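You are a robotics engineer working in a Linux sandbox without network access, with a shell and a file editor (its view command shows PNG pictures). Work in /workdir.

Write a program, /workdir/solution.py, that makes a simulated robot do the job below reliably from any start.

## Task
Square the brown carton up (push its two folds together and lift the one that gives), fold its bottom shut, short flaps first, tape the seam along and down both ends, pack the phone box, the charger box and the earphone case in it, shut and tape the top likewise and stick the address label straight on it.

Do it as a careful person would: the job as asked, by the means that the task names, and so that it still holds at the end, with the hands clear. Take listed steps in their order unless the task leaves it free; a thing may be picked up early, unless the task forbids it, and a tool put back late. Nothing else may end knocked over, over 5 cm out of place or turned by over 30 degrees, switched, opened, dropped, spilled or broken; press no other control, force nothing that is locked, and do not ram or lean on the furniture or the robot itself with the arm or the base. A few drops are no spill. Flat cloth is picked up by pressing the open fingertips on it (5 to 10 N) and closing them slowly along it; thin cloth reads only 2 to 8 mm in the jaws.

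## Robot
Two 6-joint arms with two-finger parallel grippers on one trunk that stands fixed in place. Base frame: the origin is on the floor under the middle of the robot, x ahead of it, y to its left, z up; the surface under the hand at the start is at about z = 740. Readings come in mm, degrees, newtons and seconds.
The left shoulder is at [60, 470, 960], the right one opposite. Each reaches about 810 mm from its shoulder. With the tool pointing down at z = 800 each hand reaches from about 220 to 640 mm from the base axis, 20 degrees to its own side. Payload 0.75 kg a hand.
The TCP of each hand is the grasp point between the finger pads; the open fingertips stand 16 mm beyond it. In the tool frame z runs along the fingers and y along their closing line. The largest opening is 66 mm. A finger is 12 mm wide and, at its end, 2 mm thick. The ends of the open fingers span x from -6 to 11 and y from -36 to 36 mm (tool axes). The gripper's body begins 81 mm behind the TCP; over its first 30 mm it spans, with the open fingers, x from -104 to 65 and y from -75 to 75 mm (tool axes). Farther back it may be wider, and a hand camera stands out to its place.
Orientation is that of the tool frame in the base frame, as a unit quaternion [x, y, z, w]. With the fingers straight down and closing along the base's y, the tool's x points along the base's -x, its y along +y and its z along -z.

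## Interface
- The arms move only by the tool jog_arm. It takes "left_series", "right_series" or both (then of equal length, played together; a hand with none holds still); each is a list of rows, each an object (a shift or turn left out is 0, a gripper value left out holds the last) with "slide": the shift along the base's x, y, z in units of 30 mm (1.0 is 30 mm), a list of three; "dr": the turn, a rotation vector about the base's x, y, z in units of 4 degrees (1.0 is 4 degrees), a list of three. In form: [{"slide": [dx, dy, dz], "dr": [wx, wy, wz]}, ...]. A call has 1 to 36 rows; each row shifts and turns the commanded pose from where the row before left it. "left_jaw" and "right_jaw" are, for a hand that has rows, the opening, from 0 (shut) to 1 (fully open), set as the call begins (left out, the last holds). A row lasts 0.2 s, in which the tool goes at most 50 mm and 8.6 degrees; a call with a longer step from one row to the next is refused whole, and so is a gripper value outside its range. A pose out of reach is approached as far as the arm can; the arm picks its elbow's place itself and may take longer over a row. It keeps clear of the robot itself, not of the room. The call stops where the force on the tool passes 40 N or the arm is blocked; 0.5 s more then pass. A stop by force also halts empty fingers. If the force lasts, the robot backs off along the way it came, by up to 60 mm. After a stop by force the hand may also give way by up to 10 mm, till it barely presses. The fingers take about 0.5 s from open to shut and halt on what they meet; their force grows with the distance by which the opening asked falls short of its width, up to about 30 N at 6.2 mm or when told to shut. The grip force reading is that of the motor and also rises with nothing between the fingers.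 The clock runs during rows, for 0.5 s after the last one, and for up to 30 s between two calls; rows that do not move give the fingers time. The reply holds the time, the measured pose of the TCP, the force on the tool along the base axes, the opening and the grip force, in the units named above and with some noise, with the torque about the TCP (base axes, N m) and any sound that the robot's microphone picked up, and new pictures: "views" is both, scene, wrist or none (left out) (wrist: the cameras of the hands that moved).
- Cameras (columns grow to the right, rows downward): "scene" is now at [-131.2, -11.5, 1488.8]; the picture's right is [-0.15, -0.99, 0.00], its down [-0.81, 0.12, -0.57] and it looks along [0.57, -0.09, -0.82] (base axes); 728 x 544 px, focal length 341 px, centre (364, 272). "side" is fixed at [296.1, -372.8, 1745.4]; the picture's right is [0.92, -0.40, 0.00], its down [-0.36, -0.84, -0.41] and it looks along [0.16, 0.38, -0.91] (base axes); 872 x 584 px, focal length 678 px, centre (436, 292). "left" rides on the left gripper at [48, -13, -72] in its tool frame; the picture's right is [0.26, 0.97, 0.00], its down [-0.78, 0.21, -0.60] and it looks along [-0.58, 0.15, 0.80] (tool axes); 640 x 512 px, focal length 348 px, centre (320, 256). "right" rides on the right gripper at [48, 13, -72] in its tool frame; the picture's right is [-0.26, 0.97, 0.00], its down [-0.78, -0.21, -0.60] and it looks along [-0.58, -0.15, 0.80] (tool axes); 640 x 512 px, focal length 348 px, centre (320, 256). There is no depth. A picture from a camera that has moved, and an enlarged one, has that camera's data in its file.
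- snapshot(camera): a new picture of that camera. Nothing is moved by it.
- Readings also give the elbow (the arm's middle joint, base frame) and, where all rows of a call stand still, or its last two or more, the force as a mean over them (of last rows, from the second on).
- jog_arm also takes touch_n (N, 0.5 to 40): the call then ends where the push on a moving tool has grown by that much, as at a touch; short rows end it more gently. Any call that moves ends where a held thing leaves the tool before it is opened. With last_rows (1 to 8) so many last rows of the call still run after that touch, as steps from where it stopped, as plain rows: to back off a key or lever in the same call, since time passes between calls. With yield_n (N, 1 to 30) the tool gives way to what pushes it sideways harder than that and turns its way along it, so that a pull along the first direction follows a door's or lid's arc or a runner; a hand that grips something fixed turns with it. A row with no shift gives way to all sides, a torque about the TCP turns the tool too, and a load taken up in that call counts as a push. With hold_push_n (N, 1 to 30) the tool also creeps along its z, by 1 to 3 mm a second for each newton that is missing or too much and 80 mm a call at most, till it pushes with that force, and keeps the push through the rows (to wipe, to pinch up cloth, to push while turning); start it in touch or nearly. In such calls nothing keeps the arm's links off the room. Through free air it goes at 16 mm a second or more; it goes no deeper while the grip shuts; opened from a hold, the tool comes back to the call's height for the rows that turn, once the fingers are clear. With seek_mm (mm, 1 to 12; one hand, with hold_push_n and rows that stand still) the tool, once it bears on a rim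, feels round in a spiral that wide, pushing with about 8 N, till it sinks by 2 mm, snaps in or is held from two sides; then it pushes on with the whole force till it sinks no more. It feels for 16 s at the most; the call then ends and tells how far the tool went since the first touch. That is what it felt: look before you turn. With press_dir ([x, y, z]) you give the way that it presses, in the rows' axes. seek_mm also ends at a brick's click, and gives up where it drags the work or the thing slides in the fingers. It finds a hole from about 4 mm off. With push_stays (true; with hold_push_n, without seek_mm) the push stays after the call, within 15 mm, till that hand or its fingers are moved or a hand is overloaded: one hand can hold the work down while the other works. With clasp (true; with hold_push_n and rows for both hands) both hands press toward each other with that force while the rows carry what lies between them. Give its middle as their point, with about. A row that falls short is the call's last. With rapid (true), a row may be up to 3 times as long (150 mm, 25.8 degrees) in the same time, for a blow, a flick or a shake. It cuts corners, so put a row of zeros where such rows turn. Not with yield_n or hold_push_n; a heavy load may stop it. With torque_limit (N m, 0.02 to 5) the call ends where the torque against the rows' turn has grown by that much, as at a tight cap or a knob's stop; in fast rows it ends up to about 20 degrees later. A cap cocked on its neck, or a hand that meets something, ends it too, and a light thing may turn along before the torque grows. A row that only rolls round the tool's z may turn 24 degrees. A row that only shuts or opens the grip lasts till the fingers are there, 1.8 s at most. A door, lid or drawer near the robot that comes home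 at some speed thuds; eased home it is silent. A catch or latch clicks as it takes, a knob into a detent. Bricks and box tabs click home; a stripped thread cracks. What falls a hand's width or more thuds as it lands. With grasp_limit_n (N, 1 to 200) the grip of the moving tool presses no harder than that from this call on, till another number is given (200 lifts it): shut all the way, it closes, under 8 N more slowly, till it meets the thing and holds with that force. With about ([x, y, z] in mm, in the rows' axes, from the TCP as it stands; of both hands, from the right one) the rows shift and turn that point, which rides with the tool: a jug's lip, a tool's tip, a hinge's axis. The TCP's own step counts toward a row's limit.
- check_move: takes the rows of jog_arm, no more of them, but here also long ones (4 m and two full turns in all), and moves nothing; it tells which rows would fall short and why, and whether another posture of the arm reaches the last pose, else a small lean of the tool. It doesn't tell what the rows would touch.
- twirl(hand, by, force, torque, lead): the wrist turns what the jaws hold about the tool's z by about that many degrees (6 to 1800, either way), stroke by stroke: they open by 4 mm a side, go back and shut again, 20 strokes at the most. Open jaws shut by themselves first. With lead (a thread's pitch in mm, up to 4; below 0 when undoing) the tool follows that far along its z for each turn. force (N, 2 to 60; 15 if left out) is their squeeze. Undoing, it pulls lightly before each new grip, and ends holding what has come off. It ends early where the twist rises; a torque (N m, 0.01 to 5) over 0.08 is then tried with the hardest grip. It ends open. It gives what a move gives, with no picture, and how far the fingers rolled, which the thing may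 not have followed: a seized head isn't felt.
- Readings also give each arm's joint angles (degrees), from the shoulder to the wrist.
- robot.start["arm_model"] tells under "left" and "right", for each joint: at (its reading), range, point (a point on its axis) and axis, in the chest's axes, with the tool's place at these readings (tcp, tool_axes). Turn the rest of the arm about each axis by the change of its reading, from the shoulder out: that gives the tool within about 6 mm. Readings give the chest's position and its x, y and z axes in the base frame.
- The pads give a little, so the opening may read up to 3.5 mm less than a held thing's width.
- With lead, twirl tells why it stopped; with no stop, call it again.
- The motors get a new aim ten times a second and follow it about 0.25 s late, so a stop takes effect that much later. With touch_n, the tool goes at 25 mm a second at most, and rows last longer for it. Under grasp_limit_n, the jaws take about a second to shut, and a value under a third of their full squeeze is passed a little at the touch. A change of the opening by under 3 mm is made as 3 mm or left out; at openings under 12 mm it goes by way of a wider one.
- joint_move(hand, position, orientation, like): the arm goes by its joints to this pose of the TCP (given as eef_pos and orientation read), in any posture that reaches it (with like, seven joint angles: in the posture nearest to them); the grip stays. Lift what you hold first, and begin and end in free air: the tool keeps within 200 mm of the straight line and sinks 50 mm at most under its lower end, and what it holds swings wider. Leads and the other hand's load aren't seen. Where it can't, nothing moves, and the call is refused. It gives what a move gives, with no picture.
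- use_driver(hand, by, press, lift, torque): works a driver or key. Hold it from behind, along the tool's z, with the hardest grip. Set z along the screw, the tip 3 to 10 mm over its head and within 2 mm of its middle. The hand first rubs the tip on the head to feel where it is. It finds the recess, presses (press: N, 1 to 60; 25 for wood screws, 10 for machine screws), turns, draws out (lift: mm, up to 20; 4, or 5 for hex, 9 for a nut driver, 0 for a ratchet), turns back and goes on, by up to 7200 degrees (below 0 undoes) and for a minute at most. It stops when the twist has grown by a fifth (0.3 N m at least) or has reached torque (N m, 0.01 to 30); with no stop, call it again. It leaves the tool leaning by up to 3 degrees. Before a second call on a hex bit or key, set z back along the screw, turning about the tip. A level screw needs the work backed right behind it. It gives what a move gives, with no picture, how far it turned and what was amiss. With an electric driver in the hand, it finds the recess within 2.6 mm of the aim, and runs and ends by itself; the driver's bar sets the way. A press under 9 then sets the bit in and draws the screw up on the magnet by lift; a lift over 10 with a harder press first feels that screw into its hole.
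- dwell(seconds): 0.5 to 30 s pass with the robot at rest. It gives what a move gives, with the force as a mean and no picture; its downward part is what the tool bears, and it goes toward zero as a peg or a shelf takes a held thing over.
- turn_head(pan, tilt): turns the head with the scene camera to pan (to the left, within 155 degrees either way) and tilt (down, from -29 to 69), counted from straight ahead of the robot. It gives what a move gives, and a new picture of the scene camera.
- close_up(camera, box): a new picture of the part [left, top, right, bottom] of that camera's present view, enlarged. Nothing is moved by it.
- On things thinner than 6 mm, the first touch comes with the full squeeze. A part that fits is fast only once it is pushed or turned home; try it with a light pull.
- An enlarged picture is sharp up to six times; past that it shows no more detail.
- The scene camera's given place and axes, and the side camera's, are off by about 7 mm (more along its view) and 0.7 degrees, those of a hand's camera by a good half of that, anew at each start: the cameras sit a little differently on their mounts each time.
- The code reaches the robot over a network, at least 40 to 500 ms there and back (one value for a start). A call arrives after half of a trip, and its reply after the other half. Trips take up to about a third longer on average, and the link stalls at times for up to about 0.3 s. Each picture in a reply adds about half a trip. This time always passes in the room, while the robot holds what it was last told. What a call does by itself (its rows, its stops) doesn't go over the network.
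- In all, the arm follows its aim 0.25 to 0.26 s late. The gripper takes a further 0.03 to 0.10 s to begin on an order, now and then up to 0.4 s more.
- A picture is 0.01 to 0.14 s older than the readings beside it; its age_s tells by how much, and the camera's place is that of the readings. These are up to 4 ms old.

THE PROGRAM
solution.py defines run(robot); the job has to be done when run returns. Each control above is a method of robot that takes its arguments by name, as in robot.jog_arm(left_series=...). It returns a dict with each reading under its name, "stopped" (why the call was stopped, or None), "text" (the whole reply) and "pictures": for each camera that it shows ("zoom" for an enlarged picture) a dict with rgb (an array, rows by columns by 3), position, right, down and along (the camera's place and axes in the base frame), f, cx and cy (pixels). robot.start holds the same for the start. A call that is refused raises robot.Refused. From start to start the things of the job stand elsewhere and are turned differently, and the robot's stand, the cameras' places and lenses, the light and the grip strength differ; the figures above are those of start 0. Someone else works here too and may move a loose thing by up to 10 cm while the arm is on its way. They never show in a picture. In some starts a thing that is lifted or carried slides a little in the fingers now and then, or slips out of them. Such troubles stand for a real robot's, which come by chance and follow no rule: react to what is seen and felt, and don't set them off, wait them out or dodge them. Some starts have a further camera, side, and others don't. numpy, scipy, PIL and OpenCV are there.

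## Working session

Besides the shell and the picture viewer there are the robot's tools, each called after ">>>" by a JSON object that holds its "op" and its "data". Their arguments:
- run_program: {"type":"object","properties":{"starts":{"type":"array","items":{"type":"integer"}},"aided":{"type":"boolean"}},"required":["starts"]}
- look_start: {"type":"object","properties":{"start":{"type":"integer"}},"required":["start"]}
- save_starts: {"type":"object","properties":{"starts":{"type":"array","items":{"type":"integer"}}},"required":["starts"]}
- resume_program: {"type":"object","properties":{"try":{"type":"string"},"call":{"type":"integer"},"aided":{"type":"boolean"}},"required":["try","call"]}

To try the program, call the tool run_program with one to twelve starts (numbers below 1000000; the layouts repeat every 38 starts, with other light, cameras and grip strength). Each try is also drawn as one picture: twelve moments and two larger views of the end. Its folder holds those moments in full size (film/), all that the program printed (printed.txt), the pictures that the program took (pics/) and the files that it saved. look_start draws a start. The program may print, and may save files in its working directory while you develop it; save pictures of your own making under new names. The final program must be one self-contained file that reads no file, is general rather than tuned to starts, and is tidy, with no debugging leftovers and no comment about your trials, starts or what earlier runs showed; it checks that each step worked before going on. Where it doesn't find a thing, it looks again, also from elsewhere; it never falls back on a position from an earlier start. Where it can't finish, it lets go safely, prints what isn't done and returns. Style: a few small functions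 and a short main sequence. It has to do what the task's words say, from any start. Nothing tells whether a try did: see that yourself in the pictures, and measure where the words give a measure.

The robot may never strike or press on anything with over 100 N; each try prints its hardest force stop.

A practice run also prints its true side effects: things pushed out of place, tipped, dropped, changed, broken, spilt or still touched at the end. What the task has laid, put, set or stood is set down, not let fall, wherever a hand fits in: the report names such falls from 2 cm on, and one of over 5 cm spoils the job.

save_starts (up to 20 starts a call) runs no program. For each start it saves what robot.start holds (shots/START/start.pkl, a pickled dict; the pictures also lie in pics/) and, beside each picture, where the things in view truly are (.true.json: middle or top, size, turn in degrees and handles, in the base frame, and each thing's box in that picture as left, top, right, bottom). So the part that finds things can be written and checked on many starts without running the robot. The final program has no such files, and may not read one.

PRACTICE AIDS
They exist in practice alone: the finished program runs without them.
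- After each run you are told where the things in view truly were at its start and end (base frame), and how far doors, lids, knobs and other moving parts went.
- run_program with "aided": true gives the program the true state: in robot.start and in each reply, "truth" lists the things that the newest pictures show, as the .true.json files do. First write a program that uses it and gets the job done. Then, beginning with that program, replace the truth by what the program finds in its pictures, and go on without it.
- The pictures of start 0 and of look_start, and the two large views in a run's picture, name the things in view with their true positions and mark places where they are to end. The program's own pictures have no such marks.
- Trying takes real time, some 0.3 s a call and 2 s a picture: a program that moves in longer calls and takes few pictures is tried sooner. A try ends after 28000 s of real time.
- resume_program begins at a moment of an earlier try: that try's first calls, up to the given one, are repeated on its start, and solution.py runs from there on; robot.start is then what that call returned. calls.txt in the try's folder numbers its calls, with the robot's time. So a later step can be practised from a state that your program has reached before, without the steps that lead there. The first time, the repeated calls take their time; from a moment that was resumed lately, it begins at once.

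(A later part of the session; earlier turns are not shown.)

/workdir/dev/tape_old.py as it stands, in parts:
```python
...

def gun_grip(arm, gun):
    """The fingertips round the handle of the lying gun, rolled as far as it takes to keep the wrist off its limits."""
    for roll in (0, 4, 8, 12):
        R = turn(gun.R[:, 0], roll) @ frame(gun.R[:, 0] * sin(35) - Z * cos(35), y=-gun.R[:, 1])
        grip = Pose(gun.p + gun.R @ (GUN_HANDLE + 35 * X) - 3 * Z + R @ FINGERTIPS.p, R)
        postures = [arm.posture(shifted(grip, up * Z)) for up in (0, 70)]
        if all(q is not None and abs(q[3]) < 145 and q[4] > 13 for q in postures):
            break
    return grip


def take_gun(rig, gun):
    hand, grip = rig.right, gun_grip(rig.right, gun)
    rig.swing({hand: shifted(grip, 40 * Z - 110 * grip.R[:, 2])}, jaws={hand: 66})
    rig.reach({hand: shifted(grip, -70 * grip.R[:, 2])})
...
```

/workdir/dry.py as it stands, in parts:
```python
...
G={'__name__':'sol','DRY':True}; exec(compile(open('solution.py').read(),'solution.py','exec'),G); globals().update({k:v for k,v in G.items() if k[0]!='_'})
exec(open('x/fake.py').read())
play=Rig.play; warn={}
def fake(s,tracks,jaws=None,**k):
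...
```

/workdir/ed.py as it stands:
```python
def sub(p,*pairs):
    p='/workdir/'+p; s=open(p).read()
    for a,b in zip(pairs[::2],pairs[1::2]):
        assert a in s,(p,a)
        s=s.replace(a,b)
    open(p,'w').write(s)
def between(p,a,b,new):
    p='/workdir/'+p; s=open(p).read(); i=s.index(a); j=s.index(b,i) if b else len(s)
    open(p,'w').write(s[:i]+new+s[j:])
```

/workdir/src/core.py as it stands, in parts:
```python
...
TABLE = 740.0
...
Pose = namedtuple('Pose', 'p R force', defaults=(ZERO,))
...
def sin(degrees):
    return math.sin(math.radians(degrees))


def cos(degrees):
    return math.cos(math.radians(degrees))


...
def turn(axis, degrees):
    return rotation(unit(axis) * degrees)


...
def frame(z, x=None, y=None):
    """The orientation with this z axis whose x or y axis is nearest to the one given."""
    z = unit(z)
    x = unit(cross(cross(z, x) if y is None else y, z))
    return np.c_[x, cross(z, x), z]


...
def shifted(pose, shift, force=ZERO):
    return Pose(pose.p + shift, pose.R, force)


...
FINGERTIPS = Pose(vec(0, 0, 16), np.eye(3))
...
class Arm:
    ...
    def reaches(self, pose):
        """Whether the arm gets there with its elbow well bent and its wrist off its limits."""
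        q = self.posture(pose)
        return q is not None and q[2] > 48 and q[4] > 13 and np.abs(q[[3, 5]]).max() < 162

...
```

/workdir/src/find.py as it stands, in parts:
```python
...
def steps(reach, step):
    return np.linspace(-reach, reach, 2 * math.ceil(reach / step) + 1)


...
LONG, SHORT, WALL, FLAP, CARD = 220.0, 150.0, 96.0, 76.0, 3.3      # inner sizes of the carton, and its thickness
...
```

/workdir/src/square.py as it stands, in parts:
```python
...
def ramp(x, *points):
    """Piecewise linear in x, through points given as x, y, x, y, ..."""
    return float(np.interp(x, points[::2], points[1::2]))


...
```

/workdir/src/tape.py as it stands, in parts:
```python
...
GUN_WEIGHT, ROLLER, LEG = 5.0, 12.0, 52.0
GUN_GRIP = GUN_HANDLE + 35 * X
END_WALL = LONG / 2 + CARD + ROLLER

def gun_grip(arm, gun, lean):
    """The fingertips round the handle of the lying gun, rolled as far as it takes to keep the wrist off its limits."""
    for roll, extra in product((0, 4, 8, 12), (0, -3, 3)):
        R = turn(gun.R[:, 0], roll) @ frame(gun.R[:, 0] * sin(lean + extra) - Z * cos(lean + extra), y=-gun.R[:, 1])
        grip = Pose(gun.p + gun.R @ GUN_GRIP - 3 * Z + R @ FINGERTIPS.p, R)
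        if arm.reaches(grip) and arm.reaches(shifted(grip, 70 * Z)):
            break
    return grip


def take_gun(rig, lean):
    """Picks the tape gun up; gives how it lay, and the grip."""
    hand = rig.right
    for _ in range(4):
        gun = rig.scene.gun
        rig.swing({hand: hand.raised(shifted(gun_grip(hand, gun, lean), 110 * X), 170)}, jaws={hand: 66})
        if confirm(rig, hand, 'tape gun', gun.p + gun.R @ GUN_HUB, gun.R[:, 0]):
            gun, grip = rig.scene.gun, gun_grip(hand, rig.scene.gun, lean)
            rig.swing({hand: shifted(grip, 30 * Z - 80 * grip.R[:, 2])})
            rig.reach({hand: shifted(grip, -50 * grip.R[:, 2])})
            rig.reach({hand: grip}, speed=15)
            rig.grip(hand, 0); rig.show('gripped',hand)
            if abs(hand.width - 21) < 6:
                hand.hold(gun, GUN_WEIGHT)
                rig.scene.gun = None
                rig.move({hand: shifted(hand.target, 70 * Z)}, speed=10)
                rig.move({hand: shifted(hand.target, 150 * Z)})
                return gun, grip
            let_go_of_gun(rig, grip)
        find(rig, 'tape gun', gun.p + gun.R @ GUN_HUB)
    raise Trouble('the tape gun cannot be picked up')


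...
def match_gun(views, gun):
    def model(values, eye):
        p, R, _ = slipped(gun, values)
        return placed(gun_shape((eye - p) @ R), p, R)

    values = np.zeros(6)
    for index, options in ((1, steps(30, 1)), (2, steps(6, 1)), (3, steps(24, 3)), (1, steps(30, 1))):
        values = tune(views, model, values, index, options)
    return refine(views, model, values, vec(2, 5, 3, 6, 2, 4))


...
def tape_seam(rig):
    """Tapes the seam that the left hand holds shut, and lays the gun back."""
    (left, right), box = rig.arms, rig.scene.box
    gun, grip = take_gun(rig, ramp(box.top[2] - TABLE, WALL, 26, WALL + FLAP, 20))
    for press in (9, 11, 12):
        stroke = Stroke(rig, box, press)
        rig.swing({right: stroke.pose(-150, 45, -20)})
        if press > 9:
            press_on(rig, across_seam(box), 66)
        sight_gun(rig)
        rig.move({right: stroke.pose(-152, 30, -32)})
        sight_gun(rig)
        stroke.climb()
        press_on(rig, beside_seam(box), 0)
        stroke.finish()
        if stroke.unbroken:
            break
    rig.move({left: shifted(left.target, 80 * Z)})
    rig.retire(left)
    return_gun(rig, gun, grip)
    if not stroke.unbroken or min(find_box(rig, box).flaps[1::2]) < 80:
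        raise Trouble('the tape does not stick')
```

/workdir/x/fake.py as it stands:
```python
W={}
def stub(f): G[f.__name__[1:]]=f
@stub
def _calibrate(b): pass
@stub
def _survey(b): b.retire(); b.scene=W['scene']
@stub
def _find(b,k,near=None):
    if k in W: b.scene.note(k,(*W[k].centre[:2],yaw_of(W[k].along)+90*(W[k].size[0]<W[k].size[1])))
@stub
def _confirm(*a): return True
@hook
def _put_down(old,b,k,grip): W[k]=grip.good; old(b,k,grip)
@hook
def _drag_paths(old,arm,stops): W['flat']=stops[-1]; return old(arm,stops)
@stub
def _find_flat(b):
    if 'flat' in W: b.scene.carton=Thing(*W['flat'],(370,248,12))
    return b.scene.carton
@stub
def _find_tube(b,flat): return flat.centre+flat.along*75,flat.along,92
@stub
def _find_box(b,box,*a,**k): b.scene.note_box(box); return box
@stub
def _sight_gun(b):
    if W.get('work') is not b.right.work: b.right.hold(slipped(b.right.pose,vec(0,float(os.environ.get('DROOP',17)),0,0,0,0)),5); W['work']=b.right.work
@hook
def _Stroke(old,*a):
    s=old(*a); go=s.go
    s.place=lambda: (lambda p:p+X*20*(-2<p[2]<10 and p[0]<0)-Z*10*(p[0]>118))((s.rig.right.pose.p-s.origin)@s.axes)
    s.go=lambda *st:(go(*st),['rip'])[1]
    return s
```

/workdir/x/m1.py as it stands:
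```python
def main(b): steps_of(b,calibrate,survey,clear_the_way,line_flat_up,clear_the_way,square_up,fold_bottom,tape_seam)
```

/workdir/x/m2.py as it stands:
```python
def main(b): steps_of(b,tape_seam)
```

View /workdir/tmp/a.png

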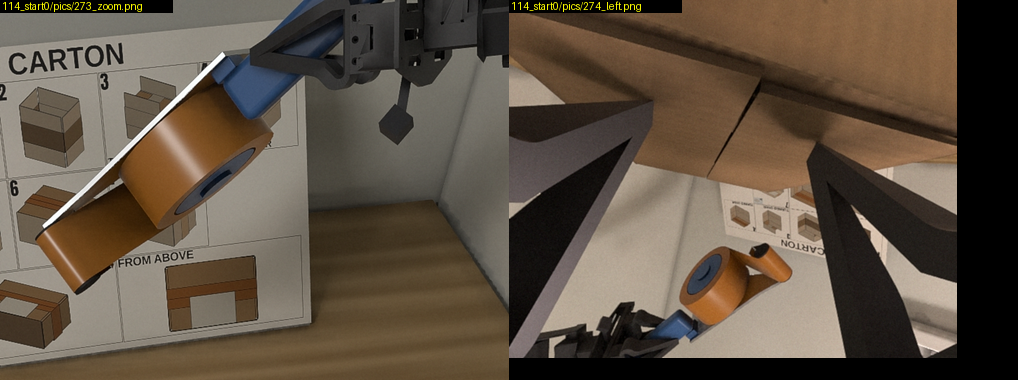

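```bash
cd /workdir; python3 - <<'E'
from ed import *
between('src/tape.py','def gun_grip','def take_gun','''def gun_grip(arm, gun):
    """The fingertips round the handle of the lying gun, at an angle that keeps the wrist off its limits.

    Lifted, the gun turns in the jaws till its handle's tail rests against the palm.
    """
    for roll, lean in product((0, 4, 8, 12), (30, 26, 22, 34)):
        R = turn(gun.R[:, 0], roll) @ frame(gun.R[:, 0] * sin(lean) - Z * cos(lean), y=-gun.R[:, 1])
        grip = Pose(gun.p + gun.R @ GUN_GRIP - 3 * Z + R @ FINGERTIPS.p, R)
        if arm.reaches(grip) and arm.reaches(shifted(grip, 70 * Z)):
            break
    return grip


''')
sub('src/tape.py','def take_gun(rig, lean):','def take_gun(rig):','gun_grip(hand, gun, lean), 110','gun_grip(hand, gun), 110','gun_grip(hand, rig.scene.gun, lean)','gun_grip(hand, rig.scene.gun)',
'take_gun(rig, ramp(box.top[2] - TABLE, WALL, 26, WALL + FLAP, 20))','take_gun(rig)','GUN_HANDLE + 35 * X','GUN_HANDLE + 47 * X',
'((1, steps(30, 1)), (2, steps(6, 1)), (3, steps(24, 3)), (1, steps(30, 1)))','((1, steps(40, 1)), (2, steps(6, 1)), (3, steps(18, 3)), (1, steps(40, 1)))')
sub('x/fake.py',"'DROOP',17","'DROOP',14")
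E
./mk.py x/m1.py && ./dry.py 0 19 2;  ./mk.py 110: x/m2.py
```

```text
dry 25 ok 187
dry 0 ok 186
dry 19 ok 172 (l push_short_flaps 44/58/10)
dry 2 ok 173
dry 25 ok 258
runs/110_start0 210
```

>>> {"op": "resume_program", "data": {"try": "110_start0", "call": 210, "aided": true}}

```text
start 0: the program ran to its end; ended at 615 s after 69 calls; force stops 0; side effects: none; picture: runs/115_start0/film.png
truly, at the start (base frame, mm): phone box middle [328.0, 123.0, 757.0], turned -90.0 degrees; brown carton inside top [450.0, -99.0, 818.0], turned -128.0 degrees; charger box middle [413.0, 190.0, 757.0], turned -1.0 degrees; earphone case middle [442.0, 81.0, 752.0], turned -47.0 degrees; address label middle [587.0, 176.0, 815.0], turned -54.0 degrees; brown carton back bottom flap middle [323.0, -190.0, 751.0], turned to 0.0 degrees (shut 90.0, open 0.0); brown carton back wall middle [391.0, -243.0, 751.0], turned to 178.0 degrees (shut 90.0, open 0.0); brown carton front bottom flap middle [415.0, -72.0, 742.0], turned to 0.0 degrees (shut 90.0, open 0.0); brown carton left bottom flap middle [440.0, -47.0, 748.0], turned to 0.0 degrees (shut 90.0, open 0.0); brown carton left wall middle [505.0, -98.0, 748.0], turned to 2.0 degrees (shut 90.0, open 0.0); brown carton back top flap middle [459.0, -296.0, 751.0], turned to 0.0 degrees (shut 90.0, open 0.0); brown carton front top flap middle [551.0, -178.0, 742.0], turned to 0.0 degrees (shut 90.0, open 0.0); brown carton left top flap middle [570.0, -148.0, 748.0], turned to 0.0 degrees (shut 90.0, open 0.0); yellow test lead middle [325.0, 386.0, 743.0]; label feeder middle [608.0, 192.0, 777.0], turned -54.0 degrees; white test lead middle [430.0, 389.0, 742.0]
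truly, at the end (base frame, mm): brown carton middle [417.0, -42.0, 864.0], turned 138.0 degrees; phone box middle [300.0, 153.0, 757.0], turned -90.0 degrees; brown carton inside top [366.0, -99.0, 906.0], turned 138.0 degrees; charger box middle [413.0, 190.0, 757.0], turned -1.0 degrees; earphone case middle [442.0, 81.0, 752.0], turned -47.0 degrees; address label middle [587.0, 176.0, 815.0], turned -54.0 degrees; yellow banana plug middle [303.0, 533.0, 746.0], turned 0.0 degrees; yellow banana plug middle [347.0, 533.0, 746.0], turned 0.0 degrees; white usb plug middle [408.0, 531.0, 744.0], turned 0.0 degrees; yellow test lead middle [325.0, 386.0, 743.0]; white usb plug middle [452.0, 531.0, 744.0], turned 0.0 degrees; white test lead middle [430.0, 389.0, 742.0]; blue tape gun middle [537.0, -454.0, 769.0], turned 15.0 degrees; brown carton back wall middle [309.0, -151.0, 864.0], turned to 92.6 degrees (shut 90.0, open 0.0); brown carton back bottom flap middle [335.0, -123.0, 912.0], turned to 90.4 degrees (shut 90.0, open 0.0); brown carton left bottom flap middle [419.0, -145.0, 907.0], turned to 91.6 degrees (shut 90.0, open 0.0)
truly, parts that move: brown carton back bottom flap turns from 90 (shut) to 0 (open) degrees: 0 at the start, 0 to 90.5 on the way, 90.4 at the end; brown carton back wall turns from 90 (shut) to 0 (open) degrees: 178 at the start, 92.6 to 178 on the way, 92.6 at the end; brown carton front bottom flap turns from 90 (shut) to 0 (open) degrees: 0 at the start, 0 to 90.4 on the way, 90.3 at the end; brown carton left bottom flap turns from 90 (shut) to 0 (open) degrees: 0 at the start, 0 to 91.6 on the way, 91.6 at the end; brown carton left wall turns from 90 (shut) to 0 (open) degrees: 2 at the start, 2 to 87.4 on the way, 87.4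 at the end; brown carton back top flap turns from 90 (shut) to 0 (open) degrees: 0 at the start, 0 to 3 on the way, 1.5 at the end; brown carton front top flap turns from 90 (shut) to 0 (open) degrees: 0 at the start, 0 to 0 on the way, 0 at the end; brown carton left top flap turns from 90 (shut) to 0 (open) degrees: 0 at the start, 0 to 0 on the way, 0 at the end
== 210 tape_seam 498s
212 confirm tape r True [-18 -4 -2] 42
  222 gripped r [488 -495 751] lag [2 0 0] [6 0 -1] 22
227 gun [0 29 0 7 0 1] 32 e [1 1 1]
230 gun [0 0 0 1 -1 2] 32 e [1 -3 -2]
  235 [-125 -52 -46 8] r [-127 -3 -56] al -44 lag [-3 1 -2] box [0 0] 
  236 [-125 -8 -35 8] r [-126 -4 -20] al -31 lag [-9 2 -2] box [0 0] rip, rip
  237 [-125 -2 -35 8] r [-126 -4 -13] al -30 lag [-10 4 -4] box [0 0] 
  238 [-125 1 -35 6] r [-127 -6 -7] al -30 lag [-9 5 -6] box [0 0] 
  239 [-125 4 -35 5] r [-127 -7 -4] al -30 lag [-9 5 -6] box [0 0] 
  240 [-125 7 -35 5] r [-124 -7 1] al -31 lag [-12 6 -8] box [0 0] 
  241 [-125 10 -35 5] r [-105 -7 16] al -35 lag [-20 7 -12] box [0 0] 
  242 [-95 12 -25 1 9] r [-95 8 10] al -24 lag [1 -4 7] box [0 0] rip
  243 [-70 12 -11 1 9] r [-66 -3 11] al -11 lag [0 0 3] box [0 0] rip
  244 [-45 12 1 1 9] r [-38 -3 11] al 1 lag [-3 -1 0] box [0 0] rip
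  245 [-20 12 6 1 9] r [-16 -6 11] al 7 lag [-2 4 1] box [0 0] rip
  246 [5 12 12 1 9] r [10 -5 11] al 12 lag [-2 7 1] box [0 0] rip
  254 [30 12 18 1 9] r [34 2 11] al 19 lag [-3 6 1] box [0 0] rip rip
  255 [55 12 27 1 9] r [58 3 11] al 28 lag [-5 6 1] box [-1 1] rip
  256 [80 12 35 1 9] r [85 3 11] al 37 lag [-8 5 2] box [-1 1] rip
  257 [95 12 40 1 9] r [100 3 12] al 43 lag [-10 4 2] box [-1 1] rip
  258 [101 12 42 1 9] r [104 3 11] al 44 lag [-7 4 3] box [-1 1] 
  259 [107 12 42 1 9] r [108 3 12] al 45 lag [-7 4 3] box [-1 1] 
  260 [113 12 42 1 9] r [133 7 -6] al 40 lag [-20 0 16] box [-1 1] 
  261 [137 -12 58] r [140 -1 -7] al 59 lag [-2 3 -6] box [-1 1] 
  262 [135 -12 58 -8] r [126 -3 -9] al 59 lag [13 4 -9] box [-1 1] 
  263 [122 -52 58 -8] r [125 -2 -54] al 56 lag [6 3 -10] box [-1 1] rip
  264 [122 -52 48 -8] r [125 -3 -55] al 45 lag [12 4 -11] box [-1 1] 
TEXT 265 heard: snap
  265 [122 -52 44 -8] r [126 -2 -55] al 41 lag [13 4 -9] box [-1 1] snap
  266 [134 35 28] r [141 -7 35] al 25 lag [5 5 -6] box [-1 1] 
279 box [369 -108] 136 -2 [92 88 111 94] 32 e [-6 -1] -2 th 87 [-3 -2 19 3]
```

```bash
cd /workdir && wc -l src/* x/*.py
```

```text
     1 src/ORDER
   409 src/core.py
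   221 src/find.py
   201 src/flaps.py
    29 src/flip.py
   175 src/goods.py
    81 src/label.py
   109 src/scene.py
   252 src/sight.py
   157 src/square.py
   185 src/tape.py
     5 x/a1.py
     7 x/a2.py
    23 x/c1.py
     6 x/c2.py
    17 x/c3.py
     4 x/f1.py
     7 x/f2.py
    32 x/fake.py
    11 x/g1.py
    15 x/g2.py
     6 x/g3.py
     6 x/g4.py
    10 x/k1.py
     9 x/l0.py
     4 x/l1.py
    14 x/load.py
     1 x/m1.py
     1 x/m2.py
     4 x/m3.py
    34 x/p1.py
    13 x/p2.py
    26 x/p3.py
     2 x/p4.py
     4 x/s1.py
     3 x/s2.py
     9 x/s3.py
    17 x/s4.py
     1 x/sense.py
    22 x/t1.py
    10 x/t2.py
     9 x/t3.py
   106 x/util.py
     5 x/v1.py
     5 x/v2.py
    44 x/wrap.py
  2312 total
```

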